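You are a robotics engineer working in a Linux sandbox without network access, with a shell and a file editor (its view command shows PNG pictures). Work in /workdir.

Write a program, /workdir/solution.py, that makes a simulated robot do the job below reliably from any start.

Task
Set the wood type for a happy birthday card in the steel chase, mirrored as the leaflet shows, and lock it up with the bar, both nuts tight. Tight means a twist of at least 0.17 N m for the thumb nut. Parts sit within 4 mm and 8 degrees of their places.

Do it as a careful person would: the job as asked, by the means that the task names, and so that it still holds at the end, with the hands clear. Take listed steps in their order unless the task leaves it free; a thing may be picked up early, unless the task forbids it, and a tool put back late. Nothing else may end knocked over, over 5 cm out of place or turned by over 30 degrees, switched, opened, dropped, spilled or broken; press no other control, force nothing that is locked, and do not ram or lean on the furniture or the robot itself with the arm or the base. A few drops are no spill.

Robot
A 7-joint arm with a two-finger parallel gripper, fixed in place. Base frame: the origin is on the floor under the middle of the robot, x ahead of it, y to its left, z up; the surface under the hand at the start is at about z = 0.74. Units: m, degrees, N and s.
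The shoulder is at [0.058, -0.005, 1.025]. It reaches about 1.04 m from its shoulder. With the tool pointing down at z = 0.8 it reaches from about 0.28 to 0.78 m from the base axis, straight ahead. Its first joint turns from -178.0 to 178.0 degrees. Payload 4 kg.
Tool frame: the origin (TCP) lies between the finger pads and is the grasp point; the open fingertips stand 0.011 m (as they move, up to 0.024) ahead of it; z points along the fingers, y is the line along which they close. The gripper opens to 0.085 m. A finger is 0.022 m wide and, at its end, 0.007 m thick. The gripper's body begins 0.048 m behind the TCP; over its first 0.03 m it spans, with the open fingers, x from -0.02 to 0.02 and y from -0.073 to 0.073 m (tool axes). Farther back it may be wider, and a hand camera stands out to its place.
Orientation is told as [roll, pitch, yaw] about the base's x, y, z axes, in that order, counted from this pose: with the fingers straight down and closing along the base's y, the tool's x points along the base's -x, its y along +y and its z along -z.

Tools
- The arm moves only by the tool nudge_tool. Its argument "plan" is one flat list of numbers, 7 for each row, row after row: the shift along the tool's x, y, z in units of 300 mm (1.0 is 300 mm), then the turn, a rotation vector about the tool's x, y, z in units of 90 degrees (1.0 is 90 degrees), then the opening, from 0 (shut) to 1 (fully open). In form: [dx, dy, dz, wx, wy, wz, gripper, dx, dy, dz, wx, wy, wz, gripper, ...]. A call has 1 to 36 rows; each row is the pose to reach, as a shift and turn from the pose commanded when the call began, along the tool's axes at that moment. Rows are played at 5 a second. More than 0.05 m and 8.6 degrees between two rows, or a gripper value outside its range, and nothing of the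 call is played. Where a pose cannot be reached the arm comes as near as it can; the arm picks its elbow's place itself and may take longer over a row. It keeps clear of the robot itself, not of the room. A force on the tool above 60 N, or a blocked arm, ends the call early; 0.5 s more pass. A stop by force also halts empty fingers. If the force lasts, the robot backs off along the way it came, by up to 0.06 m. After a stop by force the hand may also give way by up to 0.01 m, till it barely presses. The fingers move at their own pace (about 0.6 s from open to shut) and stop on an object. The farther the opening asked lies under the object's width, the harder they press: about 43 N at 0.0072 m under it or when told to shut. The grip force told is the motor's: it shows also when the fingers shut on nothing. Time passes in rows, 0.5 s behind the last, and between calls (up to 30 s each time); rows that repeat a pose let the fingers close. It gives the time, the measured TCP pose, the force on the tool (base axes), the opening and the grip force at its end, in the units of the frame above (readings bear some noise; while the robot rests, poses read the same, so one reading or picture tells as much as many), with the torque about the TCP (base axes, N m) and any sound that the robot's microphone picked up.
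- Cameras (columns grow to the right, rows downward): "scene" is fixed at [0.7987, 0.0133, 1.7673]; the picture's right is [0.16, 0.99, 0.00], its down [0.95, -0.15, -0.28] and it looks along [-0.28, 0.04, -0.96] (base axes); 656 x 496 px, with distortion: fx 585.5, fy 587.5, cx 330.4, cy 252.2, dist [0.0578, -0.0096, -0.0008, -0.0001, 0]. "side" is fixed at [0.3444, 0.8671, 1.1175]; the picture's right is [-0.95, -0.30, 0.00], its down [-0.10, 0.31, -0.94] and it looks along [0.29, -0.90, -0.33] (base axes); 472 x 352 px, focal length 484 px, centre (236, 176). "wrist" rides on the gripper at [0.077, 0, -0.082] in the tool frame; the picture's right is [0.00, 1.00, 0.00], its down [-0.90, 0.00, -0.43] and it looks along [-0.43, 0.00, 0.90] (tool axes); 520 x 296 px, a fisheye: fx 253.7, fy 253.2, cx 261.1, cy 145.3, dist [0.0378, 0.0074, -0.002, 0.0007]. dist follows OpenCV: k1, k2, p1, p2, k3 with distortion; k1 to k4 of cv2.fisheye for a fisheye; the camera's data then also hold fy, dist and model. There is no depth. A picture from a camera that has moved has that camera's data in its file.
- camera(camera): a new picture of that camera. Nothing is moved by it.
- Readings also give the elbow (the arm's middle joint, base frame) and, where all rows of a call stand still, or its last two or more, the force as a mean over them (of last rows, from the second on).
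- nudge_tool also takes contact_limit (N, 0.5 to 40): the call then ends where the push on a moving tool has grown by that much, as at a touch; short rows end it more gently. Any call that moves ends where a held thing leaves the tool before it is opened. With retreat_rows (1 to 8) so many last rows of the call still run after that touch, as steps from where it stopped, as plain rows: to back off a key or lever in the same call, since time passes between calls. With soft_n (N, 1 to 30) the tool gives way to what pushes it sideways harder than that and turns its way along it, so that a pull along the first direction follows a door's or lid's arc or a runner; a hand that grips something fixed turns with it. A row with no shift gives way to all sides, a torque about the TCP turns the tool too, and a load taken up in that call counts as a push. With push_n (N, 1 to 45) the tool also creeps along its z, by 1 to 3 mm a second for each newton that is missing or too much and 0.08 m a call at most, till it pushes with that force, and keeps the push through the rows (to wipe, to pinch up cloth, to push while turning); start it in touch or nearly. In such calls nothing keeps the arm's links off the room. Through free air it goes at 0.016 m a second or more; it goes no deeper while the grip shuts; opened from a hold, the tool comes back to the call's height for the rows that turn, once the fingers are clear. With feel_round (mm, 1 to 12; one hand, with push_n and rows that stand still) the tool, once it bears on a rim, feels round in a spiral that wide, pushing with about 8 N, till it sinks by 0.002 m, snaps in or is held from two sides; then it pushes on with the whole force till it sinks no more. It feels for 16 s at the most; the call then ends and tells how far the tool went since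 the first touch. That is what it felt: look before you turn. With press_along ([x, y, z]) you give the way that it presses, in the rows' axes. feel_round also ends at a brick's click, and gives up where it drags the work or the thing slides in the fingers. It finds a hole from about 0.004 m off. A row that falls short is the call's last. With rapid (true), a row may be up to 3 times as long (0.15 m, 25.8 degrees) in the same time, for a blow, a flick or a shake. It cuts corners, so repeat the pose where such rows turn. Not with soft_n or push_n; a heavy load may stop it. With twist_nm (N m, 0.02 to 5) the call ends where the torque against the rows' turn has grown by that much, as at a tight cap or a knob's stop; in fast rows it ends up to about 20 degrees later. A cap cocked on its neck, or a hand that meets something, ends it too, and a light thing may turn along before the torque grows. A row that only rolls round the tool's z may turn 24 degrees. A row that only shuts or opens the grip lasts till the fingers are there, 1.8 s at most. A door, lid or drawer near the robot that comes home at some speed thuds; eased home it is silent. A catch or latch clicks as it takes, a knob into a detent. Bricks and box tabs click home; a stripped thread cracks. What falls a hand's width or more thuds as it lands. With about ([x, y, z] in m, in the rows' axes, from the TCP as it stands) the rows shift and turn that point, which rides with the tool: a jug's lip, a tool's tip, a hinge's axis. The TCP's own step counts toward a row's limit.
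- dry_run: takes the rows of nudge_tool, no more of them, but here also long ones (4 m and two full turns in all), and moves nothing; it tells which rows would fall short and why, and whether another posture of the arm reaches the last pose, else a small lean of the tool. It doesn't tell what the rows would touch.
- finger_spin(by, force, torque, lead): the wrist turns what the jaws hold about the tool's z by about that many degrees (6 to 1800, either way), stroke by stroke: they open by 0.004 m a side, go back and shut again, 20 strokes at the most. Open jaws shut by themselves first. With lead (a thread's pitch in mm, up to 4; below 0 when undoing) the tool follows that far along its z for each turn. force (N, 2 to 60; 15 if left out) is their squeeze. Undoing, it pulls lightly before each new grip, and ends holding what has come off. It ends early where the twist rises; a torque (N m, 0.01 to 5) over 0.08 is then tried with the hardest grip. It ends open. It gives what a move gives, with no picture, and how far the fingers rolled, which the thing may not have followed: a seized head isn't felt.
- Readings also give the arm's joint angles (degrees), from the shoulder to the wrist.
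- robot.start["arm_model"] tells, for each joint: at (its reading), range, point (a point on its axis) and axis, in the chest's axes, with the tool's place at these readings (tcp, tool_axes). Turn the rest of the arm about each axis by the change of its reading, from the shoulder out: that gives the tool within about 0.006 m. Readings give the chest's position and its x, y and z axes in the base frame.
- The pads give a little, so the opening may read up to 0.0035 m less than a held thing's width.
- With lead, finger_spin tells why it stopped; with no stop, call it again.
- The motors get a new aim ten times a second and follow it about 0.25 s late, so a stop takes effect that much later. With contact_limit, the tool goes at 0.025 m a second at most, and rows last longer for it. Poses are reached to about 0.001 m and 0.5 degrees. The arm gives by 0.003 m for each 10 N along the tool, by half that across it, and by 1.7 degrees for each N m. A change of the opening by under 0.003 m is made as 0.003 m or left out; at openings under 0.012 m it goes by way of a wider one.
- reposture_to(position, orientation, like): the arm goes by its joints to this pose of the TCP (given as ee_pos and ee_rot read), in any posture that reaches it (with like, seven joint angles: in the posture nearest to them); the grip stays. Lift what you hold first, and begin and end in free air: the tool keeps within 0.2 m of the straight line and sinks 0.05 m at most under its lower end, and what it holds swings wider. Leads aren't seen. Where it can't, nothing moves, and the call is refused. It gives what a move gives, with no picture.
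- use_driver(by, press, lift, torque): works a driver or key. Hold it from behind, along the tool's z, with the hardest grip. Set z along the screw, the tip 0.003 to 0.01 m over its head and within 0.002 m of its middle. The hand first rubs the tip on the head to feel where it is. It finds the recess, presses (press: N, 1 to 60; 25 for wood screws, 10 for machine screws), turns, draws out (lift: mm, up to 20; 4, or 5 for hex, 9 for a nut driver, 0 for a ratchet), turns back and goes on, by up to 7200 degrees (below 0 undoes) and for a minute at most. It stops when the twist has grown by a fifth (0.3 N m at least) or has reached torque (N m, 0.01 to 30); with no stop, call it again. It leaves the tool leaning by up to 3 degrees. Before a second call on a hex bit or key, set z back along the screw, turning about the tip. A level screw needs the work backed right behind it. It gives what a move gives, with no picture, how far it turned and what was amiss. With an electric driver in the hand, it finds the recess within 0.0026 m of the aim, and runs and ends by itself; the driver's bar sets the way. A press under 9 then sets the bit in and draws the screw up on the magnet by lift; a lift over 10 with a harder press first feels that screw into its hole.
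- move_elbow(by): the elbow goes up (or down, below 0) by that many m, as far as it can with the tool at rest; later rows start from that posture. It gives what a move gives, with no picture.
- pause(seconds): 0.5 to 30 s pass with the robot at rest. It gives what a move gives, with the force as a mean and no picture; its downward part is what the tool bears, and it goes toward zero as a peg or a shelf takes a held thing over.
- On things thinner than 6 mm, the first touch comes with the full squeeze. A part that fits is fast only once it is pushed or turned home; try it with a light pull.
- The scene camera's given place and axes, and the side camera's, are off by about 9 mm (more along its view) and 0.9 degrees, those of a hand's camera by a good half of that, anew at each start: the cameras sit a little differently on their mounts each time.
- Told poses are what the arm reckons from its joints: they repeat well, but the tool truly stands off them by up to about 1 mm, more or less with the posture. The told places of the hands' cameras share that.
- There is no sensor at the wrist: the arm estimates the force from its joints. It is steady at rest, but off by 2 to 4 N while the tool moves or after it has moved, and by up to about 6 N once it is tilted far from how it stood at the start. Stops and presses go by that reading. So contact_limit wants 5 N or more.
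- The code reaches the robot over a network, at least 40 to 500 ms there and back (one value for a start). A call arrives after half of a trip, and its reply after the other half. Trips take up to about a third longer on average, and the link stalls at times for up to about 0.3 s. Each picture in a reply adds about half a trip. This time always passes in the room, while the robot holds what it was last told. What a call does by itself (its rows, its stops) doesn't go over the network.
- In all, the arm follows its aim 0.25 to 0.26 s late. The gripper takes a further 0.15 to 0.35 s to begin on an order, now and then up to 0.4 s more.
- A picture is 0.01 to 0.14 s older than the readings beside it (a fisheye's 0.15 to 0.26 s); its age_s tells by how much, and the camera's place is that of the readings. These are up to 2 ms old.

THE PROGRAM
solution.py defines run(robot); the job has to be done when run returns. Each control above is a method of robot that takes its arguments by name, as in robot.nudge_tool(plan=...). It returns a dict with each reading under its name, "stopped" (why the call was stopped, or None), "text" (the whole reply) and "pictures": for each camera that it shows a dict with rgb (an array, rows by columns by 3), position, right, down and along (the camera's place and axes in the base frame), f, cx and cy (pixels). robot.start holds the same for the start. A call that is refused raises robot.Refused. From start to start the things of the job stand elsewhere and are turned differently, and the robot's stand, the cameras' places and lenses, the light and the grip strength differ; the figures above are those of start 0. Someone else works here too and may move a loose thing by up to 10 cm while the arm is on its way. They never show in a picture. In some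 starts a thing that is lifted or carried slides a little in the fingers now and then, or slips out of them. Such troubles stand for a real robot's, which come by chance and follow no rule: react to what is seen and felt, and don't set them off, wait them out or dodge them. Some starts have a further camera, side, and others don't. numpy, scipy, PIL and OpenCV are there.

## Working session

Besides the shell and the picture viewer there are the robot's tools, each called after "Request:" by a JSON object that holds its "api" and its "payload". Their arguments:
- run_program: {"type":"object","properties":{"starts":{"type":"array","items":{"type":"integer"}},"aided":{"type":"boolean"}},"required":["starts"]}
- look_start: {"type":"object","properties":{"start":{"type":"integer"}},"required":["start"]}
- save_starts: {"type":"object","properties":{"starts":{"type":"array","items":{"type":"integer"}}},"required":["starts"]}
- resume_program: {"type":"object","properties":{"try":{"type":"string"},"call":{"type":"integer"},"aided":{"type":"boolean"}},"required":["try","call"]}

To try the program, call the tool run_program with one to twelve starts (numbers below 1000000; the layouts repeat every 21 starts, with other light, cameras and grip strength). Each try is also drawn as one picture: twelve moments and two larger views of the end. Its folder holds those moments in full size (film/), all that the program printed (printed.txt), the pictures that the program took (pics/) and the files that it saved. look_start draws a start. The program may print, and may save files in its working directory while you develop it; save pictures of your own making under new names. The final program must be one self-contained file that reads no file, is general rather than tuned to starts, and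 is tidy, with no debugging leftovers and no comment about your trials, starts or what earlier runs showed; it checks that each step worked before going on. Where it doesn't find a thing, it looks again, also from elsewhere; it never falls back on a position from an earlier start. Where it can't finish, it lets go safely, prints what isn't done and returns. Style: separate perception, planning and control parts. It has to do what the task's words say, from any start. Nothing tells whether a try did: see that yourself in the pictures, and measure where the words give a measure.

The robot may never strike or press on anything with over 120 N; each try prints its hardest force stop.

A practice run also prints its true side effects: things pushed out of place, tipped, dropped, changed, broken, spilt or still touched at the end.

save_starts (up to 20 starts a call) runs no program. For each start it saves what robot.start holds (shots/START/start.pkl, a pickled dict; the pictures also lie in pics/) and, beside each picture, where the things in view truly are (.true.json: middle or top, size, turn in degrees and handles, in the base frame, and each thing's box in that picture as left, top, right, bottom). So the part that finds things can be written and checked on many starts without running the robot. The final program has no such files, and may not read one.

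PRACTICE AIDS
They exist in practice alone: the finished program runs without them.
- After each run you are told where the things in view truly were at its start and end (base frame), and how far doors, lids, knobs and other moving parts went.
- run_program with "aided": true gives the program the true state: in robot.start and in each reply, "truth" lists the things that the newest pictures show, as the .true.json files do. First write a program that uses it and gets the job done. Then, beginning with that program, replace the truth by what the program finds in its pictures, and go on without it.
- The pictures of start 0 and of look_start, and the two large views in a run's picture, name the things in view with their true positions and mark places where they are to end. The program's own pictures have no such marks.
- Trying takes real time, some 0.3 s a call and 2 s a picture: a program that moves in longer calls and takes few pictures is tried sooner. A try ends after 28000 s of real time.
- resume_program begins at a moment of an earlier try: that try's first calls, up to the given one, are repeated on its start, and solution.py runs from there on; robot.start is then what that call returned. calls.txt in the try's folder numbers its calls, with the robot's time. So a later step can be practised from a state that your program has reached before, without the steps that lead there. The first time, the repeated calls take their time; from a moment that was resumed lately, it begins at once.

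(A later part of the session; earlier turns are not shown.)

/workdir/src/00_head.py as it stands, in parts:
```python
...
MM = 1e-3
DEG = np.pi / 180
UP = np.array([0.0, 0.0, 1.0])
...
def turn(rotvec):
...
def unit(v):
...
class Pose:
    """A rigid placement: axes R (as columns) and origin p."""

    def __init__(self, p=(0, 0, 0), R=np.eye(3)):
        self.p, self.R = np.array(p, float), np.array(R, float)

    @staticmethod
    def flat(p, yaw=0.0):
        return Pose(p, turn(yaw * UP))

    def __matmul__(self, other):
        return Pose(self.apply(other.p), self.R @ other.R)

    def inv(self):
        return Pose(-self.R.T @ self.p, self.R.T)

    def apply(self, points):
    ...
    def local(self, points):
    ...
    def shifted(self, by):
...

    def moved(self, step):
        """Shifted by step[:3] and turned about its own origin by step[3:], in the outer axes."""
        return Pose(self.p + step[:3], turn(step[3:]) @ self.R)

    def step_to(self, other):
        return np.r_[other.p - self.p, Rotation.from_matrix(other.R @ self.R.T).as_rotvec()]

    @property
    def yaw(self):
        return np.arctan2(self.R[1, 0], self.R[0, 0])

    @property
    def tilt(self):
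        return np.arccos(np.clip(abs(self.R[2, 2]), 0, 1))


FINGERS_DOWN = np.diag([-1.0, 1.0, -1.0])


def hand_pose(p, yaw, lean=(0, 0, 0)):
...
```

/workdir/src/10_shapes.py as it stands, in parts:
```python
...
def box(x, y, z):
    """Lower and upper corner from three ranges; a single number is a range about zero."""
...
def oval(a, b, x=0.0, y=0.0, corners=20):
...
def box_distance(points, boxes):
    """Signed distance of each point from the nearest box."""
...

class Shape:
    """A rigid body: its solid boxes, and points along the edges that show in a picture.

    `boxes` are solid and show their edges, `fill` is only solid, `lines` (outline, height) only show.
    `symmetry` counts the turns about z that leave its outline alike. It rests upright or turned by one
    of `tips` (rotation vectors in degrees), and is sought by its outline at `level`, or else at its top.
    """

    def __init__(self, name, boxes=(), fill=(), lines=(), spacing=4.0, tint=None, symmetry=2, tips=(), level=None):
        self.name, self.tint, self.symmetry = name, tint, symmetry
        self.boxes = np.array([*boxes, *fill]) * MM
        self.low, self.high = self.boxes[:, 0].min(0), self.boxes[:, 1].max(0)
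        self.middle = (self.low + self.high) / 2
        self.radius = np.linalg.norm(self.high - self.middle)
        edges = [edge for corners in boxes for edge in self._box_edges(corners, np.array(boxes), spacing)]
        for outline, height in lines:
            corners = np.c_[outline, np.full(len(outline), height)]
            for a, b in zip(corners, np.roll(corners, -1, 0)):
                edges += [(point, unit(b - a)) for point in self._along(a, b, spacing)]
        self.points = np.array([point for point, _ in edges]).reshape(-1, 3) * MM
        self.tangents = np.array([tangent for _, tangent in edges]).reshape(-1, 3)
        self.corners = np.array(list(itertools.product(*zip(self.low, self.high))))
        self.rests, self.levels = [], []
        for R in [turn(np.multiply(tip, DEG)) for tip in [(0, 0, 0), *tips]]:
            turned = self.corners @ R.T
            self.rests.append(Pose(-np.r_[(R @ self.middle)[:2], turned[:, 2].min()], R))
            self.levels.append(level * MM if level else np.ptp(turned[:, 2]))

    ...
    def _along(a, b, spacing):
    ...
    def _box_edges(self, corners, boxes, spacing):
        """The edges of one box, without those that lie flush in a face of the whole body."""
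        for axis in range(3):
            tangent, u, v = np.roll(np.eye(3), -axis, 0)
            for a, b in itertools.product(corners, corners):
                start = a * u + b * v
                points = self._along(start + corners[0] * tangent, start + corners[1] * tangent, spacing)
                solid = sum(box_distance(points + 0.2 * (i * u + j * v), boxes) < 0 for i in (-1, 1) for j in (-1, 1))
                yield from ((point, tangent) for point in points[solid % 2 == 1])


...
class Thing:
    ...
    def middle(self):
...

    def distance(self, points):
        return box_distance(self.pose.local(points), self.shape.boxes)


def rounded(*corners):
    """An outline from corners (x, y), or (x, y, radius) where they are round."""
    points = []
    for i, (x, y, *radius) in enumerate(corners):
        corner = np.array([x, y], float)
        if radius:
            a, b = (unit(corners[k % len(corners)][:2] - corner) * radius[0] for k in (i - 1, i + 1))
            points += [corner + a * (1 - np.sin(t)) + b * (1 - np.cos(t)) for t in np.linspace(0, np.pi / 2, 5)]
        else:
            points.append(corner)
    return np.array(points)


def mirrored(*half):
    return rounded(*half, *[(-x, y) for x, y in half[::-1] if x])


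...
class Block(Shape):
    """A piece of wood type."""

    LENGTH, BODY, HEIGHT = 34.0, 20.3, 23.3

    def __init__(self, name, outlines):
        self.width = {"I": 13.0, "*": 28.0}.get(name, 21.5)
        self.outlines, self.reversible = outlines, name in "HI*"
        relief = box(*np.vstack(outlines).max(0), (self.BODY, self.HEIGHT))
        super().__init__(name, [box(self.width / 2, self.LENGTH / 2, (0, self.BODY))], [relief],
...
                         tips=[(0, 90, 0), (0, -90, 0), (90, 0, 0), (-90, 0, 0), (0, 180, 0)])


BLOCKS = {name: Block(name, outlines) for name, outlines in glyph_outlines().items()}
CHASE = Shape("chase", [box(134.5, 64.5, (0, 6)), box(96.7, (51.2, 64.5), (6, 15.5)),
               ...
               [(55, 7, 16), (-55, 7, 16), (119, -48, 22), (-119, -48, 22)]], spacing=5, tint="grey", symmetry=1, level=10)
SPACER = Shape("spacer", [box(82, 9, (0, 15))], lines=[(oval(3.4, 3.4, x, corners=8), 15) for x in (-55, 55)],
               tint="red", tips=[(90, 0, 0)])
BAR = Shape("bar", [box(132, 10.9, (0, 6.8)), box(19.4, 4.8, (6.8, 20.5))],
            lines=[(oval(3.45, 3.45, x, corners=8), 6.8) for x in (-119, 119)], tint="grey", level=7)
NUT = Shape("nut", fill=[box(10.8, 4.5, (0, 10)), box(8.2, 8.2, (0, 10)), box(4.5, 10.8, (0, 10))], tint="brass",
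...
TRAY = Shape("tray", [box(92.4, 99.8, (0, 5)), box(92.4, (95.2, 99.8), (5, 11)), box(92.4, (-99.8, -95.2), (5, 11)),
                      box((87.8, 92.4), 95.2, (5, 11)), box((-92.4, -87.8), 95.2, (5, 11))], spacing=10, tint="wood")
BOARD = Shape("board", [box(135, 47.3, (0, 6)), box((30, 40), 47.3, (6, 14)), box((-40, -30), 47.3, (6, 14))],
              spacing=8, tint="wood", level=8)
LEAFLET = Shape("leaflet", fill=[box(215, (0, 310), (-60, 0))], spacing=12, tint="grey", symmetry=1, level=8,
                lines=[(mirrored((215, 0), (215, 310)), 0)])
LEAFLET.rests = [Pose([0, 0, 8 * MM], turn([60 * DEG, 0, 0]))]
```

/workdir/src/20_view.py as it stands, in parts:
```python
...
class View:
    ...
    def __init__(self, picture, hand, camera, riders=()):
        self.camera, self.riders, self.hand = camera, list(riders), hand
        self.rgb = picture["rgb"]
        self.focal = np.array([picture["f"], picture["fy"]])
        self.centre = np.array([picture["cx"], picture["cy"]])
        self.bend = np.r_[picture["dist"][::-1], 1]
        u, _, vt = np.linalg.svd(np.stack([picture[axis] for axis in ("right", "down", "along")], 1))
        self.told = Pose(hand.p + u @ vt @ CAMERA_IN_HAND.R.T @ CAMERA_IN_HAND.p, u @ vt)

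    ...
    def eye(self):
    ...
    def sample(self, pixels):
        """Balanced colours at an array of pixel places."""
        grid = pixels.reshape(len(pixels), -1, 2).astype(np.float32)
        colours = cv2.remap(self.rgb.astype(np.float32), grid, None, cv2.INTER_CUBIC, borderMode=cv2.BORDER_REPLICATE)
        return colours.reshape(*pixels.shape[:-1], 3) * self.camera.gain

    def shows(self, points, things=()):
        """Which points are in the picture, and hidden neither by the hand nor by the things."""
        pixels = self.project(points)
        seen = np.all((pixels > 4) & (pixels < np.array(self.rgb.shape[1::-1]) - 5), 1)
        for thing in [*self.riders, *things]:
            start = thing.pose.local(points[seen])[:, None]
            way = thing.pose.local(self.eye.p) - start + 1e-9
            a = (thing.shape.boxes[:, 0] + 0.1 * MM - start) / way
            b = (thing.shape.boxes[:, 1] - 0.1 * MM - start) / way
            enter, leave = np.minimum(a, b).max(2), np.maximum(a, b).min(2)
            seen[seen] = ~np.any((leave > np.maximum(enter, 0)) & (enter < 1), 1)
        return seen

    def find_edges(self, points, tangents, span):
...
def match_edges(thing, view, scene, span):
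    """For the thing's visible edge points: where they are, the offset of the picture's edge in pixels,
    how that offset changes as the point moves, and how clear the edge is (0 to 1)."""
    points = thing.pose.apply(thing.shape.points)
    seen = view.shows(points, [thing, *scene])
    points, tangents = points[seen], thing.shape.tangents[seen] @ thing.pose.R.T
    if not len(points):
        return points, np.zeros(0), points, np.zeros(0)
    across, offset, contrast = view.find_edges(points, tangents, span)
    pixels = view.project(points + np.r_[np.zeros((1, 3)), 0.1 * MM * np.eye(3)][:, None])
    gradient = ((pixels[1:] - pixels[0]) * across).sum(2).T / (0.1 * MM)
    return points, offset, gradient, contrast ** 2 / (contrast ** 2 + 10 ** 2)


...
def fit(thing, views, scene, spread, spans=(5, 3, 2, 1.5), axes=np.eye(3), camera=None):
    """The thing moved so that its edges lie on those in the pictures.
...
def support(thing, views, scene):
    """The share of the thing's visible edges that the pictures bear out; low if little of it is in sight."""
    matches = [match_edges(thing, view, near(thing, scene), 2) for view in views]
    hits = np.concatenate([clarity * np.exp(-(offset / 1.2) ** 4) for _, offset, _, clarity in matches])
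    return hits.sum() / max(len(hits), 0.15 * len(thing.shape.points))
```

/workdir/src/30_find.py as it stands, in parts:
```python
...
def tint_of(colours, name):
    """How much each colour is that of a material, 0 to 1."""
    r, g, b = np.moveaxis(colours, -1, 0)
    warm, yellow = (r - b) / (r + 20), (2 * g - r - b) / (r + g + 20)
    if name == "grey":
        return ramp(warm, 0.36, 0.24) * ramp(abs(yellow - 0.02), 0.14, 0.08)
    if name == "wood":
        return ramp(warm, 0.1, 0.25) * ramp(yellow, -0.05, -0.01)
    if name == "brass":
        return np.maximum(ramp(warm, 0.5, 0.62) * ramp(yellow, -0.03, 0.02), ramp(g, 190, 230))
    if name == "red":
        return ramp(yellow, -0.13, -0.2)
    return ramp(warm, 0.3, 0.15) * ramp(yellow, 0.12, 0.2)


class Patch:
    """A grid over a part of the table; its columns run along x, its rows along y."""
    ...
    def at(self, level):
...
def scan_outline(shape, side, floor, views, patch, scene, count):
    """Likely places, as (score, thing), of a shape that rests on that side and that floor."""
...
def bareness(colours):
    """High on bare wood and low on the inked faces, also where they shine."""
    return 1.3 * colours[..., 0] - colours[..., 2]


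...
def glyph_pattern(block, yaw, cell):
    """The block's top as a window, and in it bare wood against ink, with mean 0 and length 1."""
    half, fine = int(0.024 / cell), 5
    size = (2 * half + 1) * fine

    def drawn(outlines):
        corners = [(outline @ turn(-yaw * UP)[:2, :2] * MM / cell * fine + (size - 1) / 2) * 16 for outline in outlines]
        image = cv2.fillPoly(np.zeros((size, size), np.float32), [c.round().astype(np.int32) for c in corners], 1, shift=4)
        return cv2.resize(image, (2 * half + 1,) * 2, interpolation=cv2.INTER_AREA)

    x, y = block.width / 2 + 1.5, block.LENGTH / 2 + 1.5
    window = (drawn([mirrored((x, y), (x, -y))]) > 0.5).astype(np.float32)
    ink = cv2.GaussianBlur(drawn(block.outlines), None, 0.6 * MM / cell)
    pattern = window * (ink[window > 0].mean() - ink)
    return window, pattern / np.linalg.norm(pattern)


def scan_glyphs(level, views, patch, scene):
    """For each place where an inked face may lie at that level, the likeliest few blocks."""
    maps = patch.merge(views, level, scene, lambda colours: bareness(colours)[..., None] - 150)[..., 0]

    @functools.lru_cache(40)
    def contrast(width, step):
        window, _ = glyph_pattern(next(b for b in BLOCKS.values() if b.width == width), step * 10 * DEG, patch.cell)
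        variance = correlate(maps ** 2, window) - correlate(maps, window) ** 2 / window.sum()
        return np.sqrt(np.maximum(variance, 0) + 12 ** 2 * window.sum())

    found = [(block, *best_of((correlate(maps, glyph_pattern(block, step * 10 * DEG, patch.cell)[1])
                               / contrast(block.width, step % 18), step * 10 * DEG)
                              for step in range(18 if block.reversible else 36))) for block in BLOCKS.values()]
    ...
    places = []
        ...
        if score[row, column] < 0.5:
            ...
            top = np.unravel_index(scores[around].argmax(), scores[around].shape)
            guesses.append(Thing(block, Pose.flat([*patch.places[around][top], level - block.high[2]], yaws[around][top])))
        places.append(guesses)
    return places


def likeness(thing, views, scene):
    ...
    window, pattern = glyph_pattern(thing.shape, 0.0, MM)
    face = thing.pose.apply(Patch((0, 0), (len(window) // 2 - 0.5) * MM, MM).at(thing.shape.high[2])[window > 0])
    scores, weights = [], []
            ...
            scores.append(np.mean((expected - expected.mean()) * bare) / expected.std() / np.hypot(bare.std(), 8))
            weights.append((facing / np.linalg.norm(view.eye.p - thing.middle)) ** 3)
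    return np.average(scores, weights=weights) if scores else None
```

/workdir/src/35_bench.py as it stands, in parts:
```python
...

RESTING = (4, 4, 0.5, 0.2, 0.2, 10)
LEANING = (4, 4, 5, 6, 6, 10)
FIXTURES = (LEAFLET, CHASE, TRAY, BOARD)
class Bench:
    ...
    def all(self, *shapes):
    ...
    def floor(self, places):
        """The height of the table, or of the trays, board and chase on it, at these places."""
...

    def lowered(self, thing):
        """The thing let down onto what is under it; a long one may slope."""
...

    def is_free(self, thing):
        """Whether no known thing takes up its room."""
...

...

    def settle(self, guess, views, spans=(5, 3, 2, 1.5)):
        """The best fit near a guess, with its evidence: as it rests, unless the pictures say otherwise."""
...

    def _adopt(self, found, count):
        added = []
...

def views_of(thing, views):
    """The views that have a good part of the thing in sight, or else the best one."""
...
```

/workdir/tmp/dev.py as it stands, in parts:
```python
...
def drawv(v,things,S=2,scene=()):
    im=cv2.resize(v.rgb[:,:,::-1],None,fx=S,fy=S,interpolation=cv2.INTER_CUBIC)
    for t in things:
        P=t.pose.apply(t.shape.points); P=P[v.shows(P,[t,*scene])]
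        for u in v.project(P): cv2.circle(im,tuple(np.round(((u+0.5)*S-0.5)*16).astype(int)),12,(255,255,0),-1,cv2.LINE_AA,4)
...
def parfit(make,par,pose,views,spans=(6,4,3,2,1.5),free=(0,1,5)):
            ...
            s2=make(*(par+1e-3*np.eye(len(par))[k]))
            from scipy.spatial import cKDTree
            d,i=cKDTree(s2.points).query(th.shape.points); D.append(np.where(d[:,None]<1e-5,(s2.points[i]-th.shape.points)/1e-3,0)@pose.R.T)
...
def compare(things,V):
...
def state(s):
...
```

View /workdir/tmp/a.png

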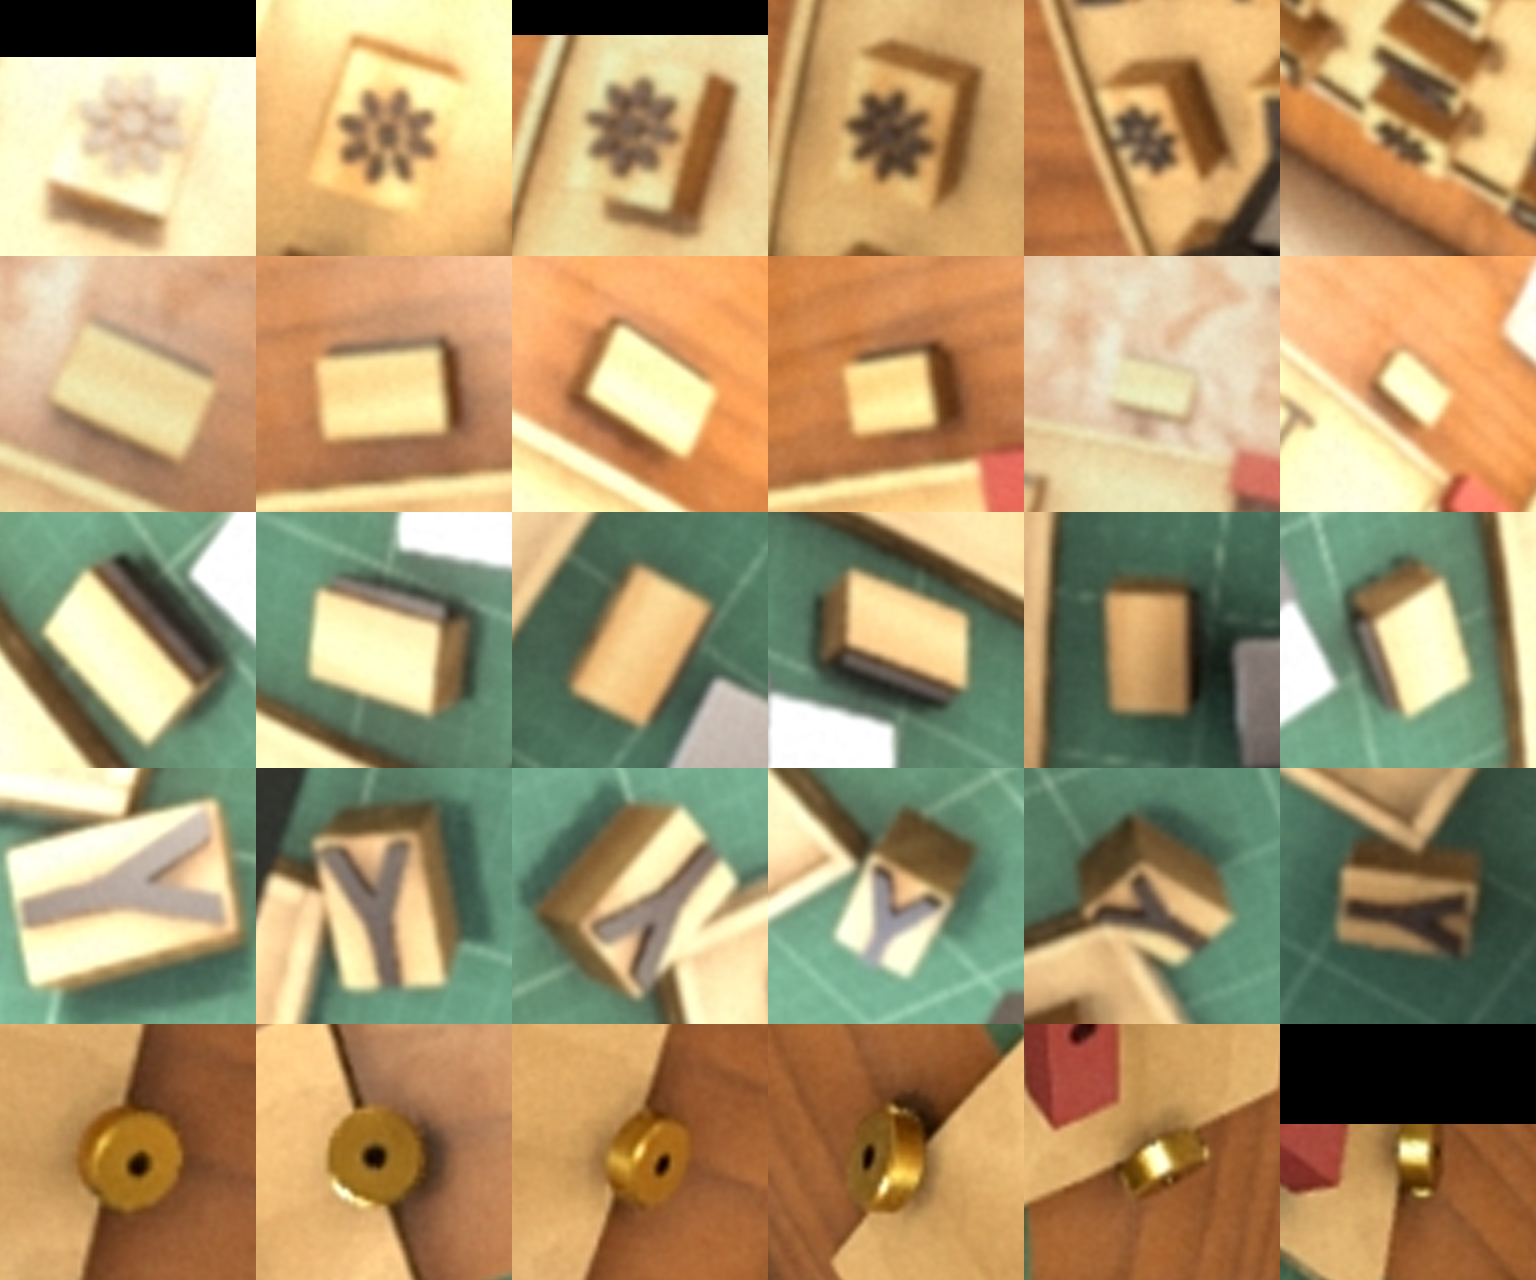

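```bash
cd /workdir; python - <<'E'
s=open('src/10_shapes.py').read()
a=s.index('class Shape:'); b=s.index('    @staticmethod\n    def _along')
s=s[:a]+'''def drawn(outline, height, side=0):
    """Edges round an outline at that height. With side +1 or -1 they show only from without or within."""
    corners = np.c_[outline, np.full(len(outline), height)]
    following = np.roll(corners, -1, 0)
    sense = side * np.sign(np.cross(corners, following)[:, 2].sum())
    return [(a, b, sense * np.cross(unit(b - a), UP)) for a, b in zip(corners, following)]


class Shape:
    """A rigid body: its solid boxes, and points along the edges that show in a picture.

    `boxes` are solid and show their edges, `fill` is only solid, and `lines` only show, from above.
    `symmetry` counts the turns about z that leave its outline alike. It rests upright or turned by one
    of `tips` (rotation vectors in degrees), and is sought by its outline at `level`, or else at its top.
    """

    def __init__(self, name, boxes=(), fill=(), lines=(), spacing=4.0, tint=None, symmetry=2, tips=(), level=None):
        self.name, self.tint, self.symmetry = name, tint, symmetry
        self.boxes = np.array([*boxes, *fill]) * MM
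        self.low, self.high = self.boxes[:, 0].min(0), self.boxes[:, 1].max(0)
        self.corners = np.array(list(itertools.product(*zip(self.low, self.high))))
        self.middle = (self.low + self.high) / 2
        self.radius = np.linalg.norm(self.high - self.middle)
        edges = [edge for corners in boxes for edge in self._box_edges(corners, np.array(boxes), spacing)]
        self.box_edge_count = len(edges)
        edges += [(point, unit(b - a), side) for a, b, side in lines for point in self._along(a, b, spacing)]
        points, self.tangents, self.sides = np.reshape(edges, (-1, 3, 3)).transpose(1, 0, 2)
        self.points = points * MM
'''+s[s.index('        self.rests, self.levels = [], []'):]
s=s.replace("yield from ((point, tangent) for point in","yield from ((point, tangent, np.zeros(3)) for point in")
s=s.replace('''        super().__init__(name, [box(self.width / 2, self.LENGTH / 2, (0, self.BODY))], [relief],
                         [(outline, self.HEIGHT) for outline in outlines], spacing=2.5, tint="wood",
''','''        silhouette = []
        for i, outline in enumerate(outlines):
            inked = -1 if i and name != "*" else 1
            silhouette += drawn(outline, self.BODY, inked) + drawn(outline, self.HEIGHT, -inked)
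        super().__init__(name, [box(self.width / 2, self.LENGTH / 2, (0, self.BODY))], [relief], silhouette,
                         spacing=2.5, tint="wood",
''')
s=s.replace('lines=[(oval(3.4, 3.4, x, corners=8), 15) for x in (-55, 55)]','lines=holes(55, 3.4, 15)')
s=s.replace('lines=[(oval(3.45, 3.45, x, corners=8), 6.8) for x in (-119, 119)]','lines=holes(119, 3.45, 6.8)')
s=s.replace('lines=[(oval(11.8, 11.8, corners=32), 10), (oval(11.9, 11.9), 0), (oval(3, 3, corners=12), 10)], symmetry=32)','symmetry=32, lines=drawn(oval(11.8, 11.8, corners=32), 10) + drawn(oval(11.9, 11.9), 0, 1) + drawn(oval(3, 3), 10))')
s=s.replace('lines=[(mirrored((215, 0), (215, 310)), 0)]','lines=drawn(mirrored((215, 0), (215, 310)), 0)')
s=s.replace('BLOCKS = {name','''def holes(x, radius, height):
    return drawn(oval(radius, radius, x, corners=12), height) + drawn(oval(radius, radius, -x, corners=12), height)


BLOCKS = {name''')
s=s.replace('''    def distance(self, points):
        return box_distance(self.pose.local(points), self.shape.boxes)
''','''    def distance(self, points):
        return box_distance(self.pose.local(points), self.shape.boxes)

    def hides(self, points, eye):
        """Which of the points it hides from the eye."""
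        start = self.pose.local(points)[:, None]
        way = self.pose.local(eye) - start + 1e-9
        a = (self.shape.boxes[:, 0] + 0.1 * MM - start) / way
        b = (self.shape.boxes[:, 1] - 0.1 * MM - start) / way
        enter, leave = np.minimum(a, b).max(2), np.maximum(a, b).min(2)
        return np.any((leave > np.maximum(enter, 0)) & (enter < 1), 1)

    def edges_toward(self, eye):
        """Its edge points and their directions, as far as it does not hide them itself."""
        shape, count = self.shape, self.shape.box_edge_count
        points, sight = self.pose.apply(shape.points), self.pose.local(eye) - shape.points
        seen = ((sight * shape.sides).sum(1) >= 0) & (sight[:, 2] > 0)
        seen[:count] = ~self.hides(points[:count], eye)
        return points[seen], shape.tangents[seen] @ self.pose.R.T
''')
open('src/10_shapes.py','w').write(s)

s=open('src/20_view.py').read()
a=s.index('            start = thing.pose.local(points[seen])'); b=s.index('        return seen\n')
s=s[:a]+'            seen[seen] = ~thing.hides(points[seen], self.eye.p)\n'+s[b:]
s=s.replace('''    points = thing.pose.apply(thing.shape.points)
    seen = view.shows(points, [thing, *scene])
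    points, tangents = points[seen], thing.shape.tangents[seen] @ thing.pose.R.T
''','''    points, tangents = thing.edges_toward(view.eye.p)
    seen = view.shows(points, scene)
    points, tangents = points[seen], tangents[seen]
''')
s=s.replace('''        self.rgb = picture["rgb"]
''','''        self.rgb = picture["rgb"].astype(np.float32)
''').replace('cv2.remap(self.rgb.astype(np.float32),','cv2.remap(self.rgb,')
s=s.replace("0.15 * len(thing.shape.points))","0.1 * len(thing.shape.points))")
open('src/20_view.py','w').write(s)

s=open('src/30_find.py').read()
s=s.replace('''    return 1.3 * colours[..., 0] - colours[..., 2]''','''    r, g, b = np.moveaxis(colours, -1, 0)
    return 1.3 * r - b + 2.5 * np.maximum(g - r, 0)''').replace("High on bare wood and low","High on bare wood and on the mat, and low")
s=s.replace("block.width / 2 + 1.5, block.LENGTH / 2 + 1.5","block.width / 2 + 0.7, block.LENGTH / 2 + 0.7").replace("None, 0.6 * MM / cell)","None, 0.8 * MM / cell)")
s=s.replace("def drawn(outlines)","def painted(outlines)").replace("(drawn([mirrored","(painted([mirrored").replace("drawn(block.outlines)","painted(block.outlines)")
s=s.replace(".at(thing.shape.high[2])[window > 0]",".at(Block.RELIEF * MM)[window > 0]").replace("level - block.high[2]]","level - Block.RELIEF * MM]")
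s=s.replace("weights.append((facing / np.linalg.norm(view.eye.p - thing.middle)) ** 3)","weights.append(bare.std() * (facing / np.linalg.norm(view.eye.p - thing.middle)) ** 3)")
s=s.replace("< 0.5:\n            break","< 0.42:\n            break")
s=s.replace('''        places.append(guesses)''','''        places.append(guesses + [Thing(t.shape, t.pose.moved(np.r_[0, 0, 0, 90 * DEG * UP])) for t in guesses
                                 if t.shape.name == "*"])''')
open('src/30_find.py','w').write(s)
s=open('src/10_shapes.py').read()
s=s.replace("LENGTH, BODY, HEIGHT = 34.0, 20.3, 23.3","LENGTH, BODY, RELIEF, HEIGHT = 34.0, 20.3, 22.0, 23.3")
open('src/10_shapes.py','w').write(s)

s=open('src/35_bench.py').read()
s=s.replace("RESTING = (4, 4, 0.5, 0.2, 0.2, 10)","RESTING = (4, 4, 0.1, 0.1, 0.1, 10)")
a=s.index('    def lowered('); b=s.index('    def is_free(')
s=s[:a]+'''    def restings(self, guess):
        """The ways in which a level thing about there would come to rest; on a step it leans."""
        if guess.shape in FIXTURES:
            return [guess]
        corners = guess.pose.apply(guess.shape.corners)
        top = np.r_[guess.middle[:2], corners[:, 2].max()]
        foot = np.unique(np.round(guess.pose.apply(guess.shape.points) - top, 4) * [1, 1, 0], axis=0)
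        foot = np.vstack([foot, foot / 2])
        planes = []
        for shift in 4 * MM * np.array([(0, 0, 0), (1, 0, 0), (-1, 0, 0), (0, 1, 0), (0, -1, 0)]):
            heights = self.floor(top + shift + foot)
            plane = np.r_[0, 0, heights[0]] if np.ptp(heights) == 0 else linprog(
                UP, -(foot + UP), -heights, bounds=[(-0.7, 0.7), (-0.7, 0.7), (None, None)]).x
            if all(abs((foot + UP) @ (plane - other)).max() > 1.5 * MM for other in planes):
                planes.append(plane)
        things = []
        for a, b, height in planes:
            lean = unit(np.array([b, -a, 0])) * np.arctan(np.hypot(a, b))
            origin = np.r_[top[:2], height + np.ptp(corners[:, 2])]
            things.append(Thing(guess.shape, Pose(origin, turn(lean)) @ guess.pose.shifted(-top)))
        return things

'''+s[b:]
a=s.index('    def settle('); b=s.index('    def _adopt(')
s=s[:a]+'''    def settle(self, guesses, views, spans=(5, 3, 2, 1.5)):
        """The best fit near some guesses, with its evidence: as it rests, unless the pictures say otherwise."""
        fits = [fit(guess, views, self.things, LEANING if guess.slant > DEG and len(views) > 1 else RESTING, spans)
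                for guess in guesses]
        score, thing = max(((self.evidence(thing, views), thing) for thing in fits), key=lambda entry: entry[0])
        if len(views) > 1:
            free = fit(thing, views, self.things, LEANING, spans)
            gain = self.evidence(free, views) - score
            if gain > 0.03 and abs(free.pose.apply(free.shape.corners) - thing.pose.apply(free.shape.corners)).max() > 2 * MM:
                return score + gain, free
        return score, thing

    def discover(self, shape, views, patch, count=1, side=0, floors=(0,), least=0.45):
        """Adds up to `count` things of a shape that the pictures show and that are not known yet."""
        guesses = [guess for floor in floors for guess in
                   scan_outline(shape, side, self.table + floor * MM, views, patch, self.all(LEAFLET), count + 4)]
        found = []
        for score, guess in guesses:
            restings = [thing for thing in self.restings(guess) if self.is_free(thing)]
            if score > 0.3 and restings:
                evidence, thing = self.settle(restings, views_of(guess, views))
                found += [(score + evidence, thing)] if evidence > least else []
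        return self._adopt(found, count)

    def discover_type(self, views, patch, height=25):
        """Adds the blocks whose inked faces show about that many mm over the table."""
        found = []
        for guesses in scan_glyphs(self.table + height * MM, views, patch, self.all(LEAFLET)):
            if self.is_free(guesses[0]):
                restings = [thing for guess in guesses for thing in self.restings(guess)]
                evidence, thing = self.settle(restings, views_of(guesses[0], views), (3, 2, 1.5))
                found += [(evidence, thing)] if evidence > 0.3 else []
        return self._adopt(found, len(found))

'''+s[b:]
s=s[:s.index('def views_of(')]+'''def views_of(thing, views, count=4):
    """The few views that show the thing best."""
    points = thing.pose.apply(thing.shape.points[::4])
    sights = [view.eye.p - thing.middle for view in views]
    worth = np.array([view.shows(points).mean() * sight[2] / (sight @ sight) for view, sight in zip(views, sights)])
    return [views[i] for i in np.argsort(-worth)[:count] if worth[i] >= 0.3 * worth.max()]
'''
open('src/35_bench.py','w').write(s)
s=open('src/10_shapes.py').read()
s=s.replace('''    def distance(self, points):
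        return box_d''','''    @property
    def side(self):
        """Which of its shape's rests it is nearest to."""
        return int(np.argmax([rest.R[2] @ self.pose.R[2] for rest in self.shape.rests]))

    @property
    def slant(self):
        """How far it leans from that rest."""
        return np.arccos(np.clip(self.shape.rests[self.side].R[2] @ self.pose.R[2], -1, 1))

    def distance(self, points):
        return box_d''')
open('src/10_shapes.py','w').write(s)
s=open('src/00_head.py').read()
s=s.replace("from scipy.spatial","from scipy.optimize import linprog\nfrom scipy.spatial")
open('src/00_head.py','w').write(s)
s=open('tmp/dev.py').read()
s=s.replace("im=cv2.resize(v.rgb[:,:,::-1],","im=cv2.resize(v.rgb[:,:,::-1].astype(np.uint8),").replace("P=t.pose.apply(t.shape.points); P=P[v.shows(P,[t,*scene])]","P=t.edges_toward(v.eye.p)[0]; P=P[v.shows(P,[x for x in scene if x is not t])]")
open('tmp/dev.py','w').write(s)
E
cat > tmp/t.py <<'E'
exec(open('/workdir/tmp/dev.py').read())
for s in map(int,sys.argv[1:]):
    cam,b,V=state(s); b.things=b.all(*FIXTURES); t0=time.time()
    whole = Patch((0.6, 0), (0.42, 0.75), 4 * MM)
    for t in b.all(TRAY,BOARD): t.pose=fit(Thing(t.shape,Pose.flat([*t.pose.p[:2],b.table],t.pose.yaw)),views_of(t,V),b.things,RESTING).pose
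    for shape in (BAR,SPACER): b.discover(shape, V, whole, floors=[10])
    t1=time.time(); P=Patch((0.65,b.all(TRAY)[0].pose.p[1]/2+b.all(TRAY)[1].pose.p[1]/2),(0.2,0.45),1.3*MM)
    b.discover_type(V[7:],P); t2=time.time(); b.discover(NUT,V[7:],P,3,floors=[3]); t3=time.time()
    print(s,compare(b.things,V),'times %.1f %.1f %.1f'%(t1-t0,t2-t1,t3-t2))
    print('  ',' '.join('%s:%.2f'%(t.shape.name,b.evidence(t,views_of(t,V[7:])))+('' if t.slant<DEG else '(t%.0f)'%(t.slant/DEG)) for t in b.things[5:]), [(t.pose.p*1e3).round(1).tolist() for t in b.all(NUT,BAR,SPACER)])
E
python tmp/t.py 51 53 60 > tmp/o1 2>&1 & python tmp/t.py 47 50; wait; cat tmp/o1
```

```text
47 ([], ['E', 'L', 'L', 'I', 'L', 'I', 'I', 'I', 'I', 'I', 'I', 'L', 'L', 'L', 'I', 'L', 'L', 'L', 'I', 'L', 'L', 'L', 'L']) times 3.1 14.6 1.2
   bar:0.77(t6) spacer:0.92 T:0.88 E:0.88 A:0.87 P:0.87 *:0.87 A:0.86 I:0.86 Y:0.87 Y:0.87 H:0.85 H:0.85 L:0.85 R:0.84 *:0.83 B:0.84(t2) P:0.83 D:0.84 L:0.50 I:0.50(t26) L:0.49 I:0.49(t25) I:0.48 I:0.47 I:0.46(t37) I:0.46(t38) I:0.47(t28) L:0.43 L:0.39 L:0.41(t28) I:0.41(t31) L:0.43(t22) L:0.40 L:0.36 I:0.34 L:0.35(t19) L:0.34 L:0.32 L:0.32(t30) nut:0.79(t27) [[789.2, 223.5, 750.9], [715.1, 150.5, 753.8], [751.1, 13.9, 745.3]]
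50 ([], ['E', 'L', 'I', 'I', 'I', 'I', 'I', 'A', 'L', 'L', 'I', 'L', '*', 'L', 'T', 'L', 'I', 'L', 'I', 'L', 'L', 'T', 'L', 'L']) times 2.8 12.0 1.4
   bar:0.78 spacer:0.90(t10) E:0.88 T:0.88 I:0.88 D:0.87 *:0.87 A:0.87 Y:0.86 Y:0.86 H:0.85 P:0.85 A:0.85 P:0.85 B:0.84 R:0.83 L:0.82 *:0.81 H:0.80 I:0.56 I:0.52 I:0.50(t11) I:0.51 I:0.49(t36) A:0.37(t2) L:0.49 L:0.45(t9) I:0.43 L:0.43 *:0.42 L:0.41(t9) T:0.40(t35) L:0.40 I:0.39(t32) L:0.42 I:0.37 L:0.37(t27) L:0.34(t30) T:0.34(t18) L:0.34 L:0.32 nut:0.87 [[773.1, 0.7, 754.1], [690.2, 105.4, 746.6], [717.0, -114.5, 746.2]]
51 (['*~* [-0.2 -0.1 -0.9] 45.0', 'MISS I'], ['E', 'L', 'I', 'H', 'I', 'L', 'L', 'L', '*', 'L', 'L', 'L', 'L', 'L', 'L', 'L', 'L', 'L', 'Y']) times 3.0 12.2 1.2
   bar:0.64(t3) spacer:0.74(t1) D:0.81 P:0.81 A:0.81 A:0.79 T:0.79 H:0.78 H:0.78 Y:0.77 R:0.77 B:0.76 E:0.75 Y:0.74 L:0.72 *:0.72 P:0.71 *:0.58 I:0.47(t44) H:0.47(t36) I:0.46(t44) L:0.43(t10) L:0.42(t26) L:0.43(t33) *:0.41(t20) L:0.41(t34) L:0.40 L:0.43 L:0.38 L:0.35 L:0.38 L:0.37 L:0.36 L:0.34 Y:0.34 [[774.7, -173.8, 751.9], [741.1, 54.0, 751.3]]
53 (['MISS I', 'Y~Y [-0.3 -0.1 -1.6] 0.1'], ['E', 'L', 'I', 'I', 'I', 'L', 'I', 'L', 'I', 'L', 'L', 'A', 'L', 'L', 'L', 'L', 'I', 'L', 'L', 'L', 'L', 'L']) times 2.9 12.5 1.2
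   bar:0.69 spacer:0.78 E:0.85 D:0.84 Y:0.84 T:0.84 A:0.83 P:0.83 *:0.82 H:0.81 R:0.81 H:0.80 L:0.80 P:0.80 B:0.79 *:0.76 A:0.73 Y:0.70 I:0.51(t29) I:0.54(t33) I:0.49(t32) L:0.47 I:0.47 L:0.44 I:0.42 L:0.38 L:0.40(t3) A:0.43(t8) L:0.38(t33) L:0.38 L:0.39 L:0.37 I:0.02(t23) L:0.36(t35) L:0.35 L:0.33(t28) L:0.33 L:0.33 [[772.7, 99.9, 753.4], [714.8, 100.0, 753.4]]
60 ([], ['E', 'L', 'I', 'I', 'I', 'I', 'L', 'L', 'L', 'I', 'L', 'L', 'L', 'I', 'L', 'L', 'L', 'L', 'I', 'L', 'L', 'L', 'L', 'L', 'L', 'L', 'L']) times 2.9 14.0 1.2
   bar:0.71(t5) spacer:0.83 E:0.85 T:0.85 H:0.84 I:0.83 Y:0.83 Y:0.83 *:0.82 A:0.81 A:0.81 H:0.79(t2) B:0.79 P:0.79 D:0.79 L:0.78 P:0.77 *:0.77 R:0.76 I:0.57(t38) I:0.52(t38) I:0.51(t3) I:0.35(t34) L:0.45 L:0.47 L:0.22(t6) I:0.43 L:0.43(t14) L:0.43 L:0.38 I:0.44(t38) L:0.41(t23) L:0.45 L:0.39 L:0.39 I:0.41(t39) L:0.38(t25) L:0.38 L:0.45 L:0.37 L:0.34 L:0.32 L:0.31(t24) L:0.31 nut:0.80 [[515.4, -104.3, 752.3], [585.3, -50.3, 753.8], [583.4, 64.7, 745.9]]
```

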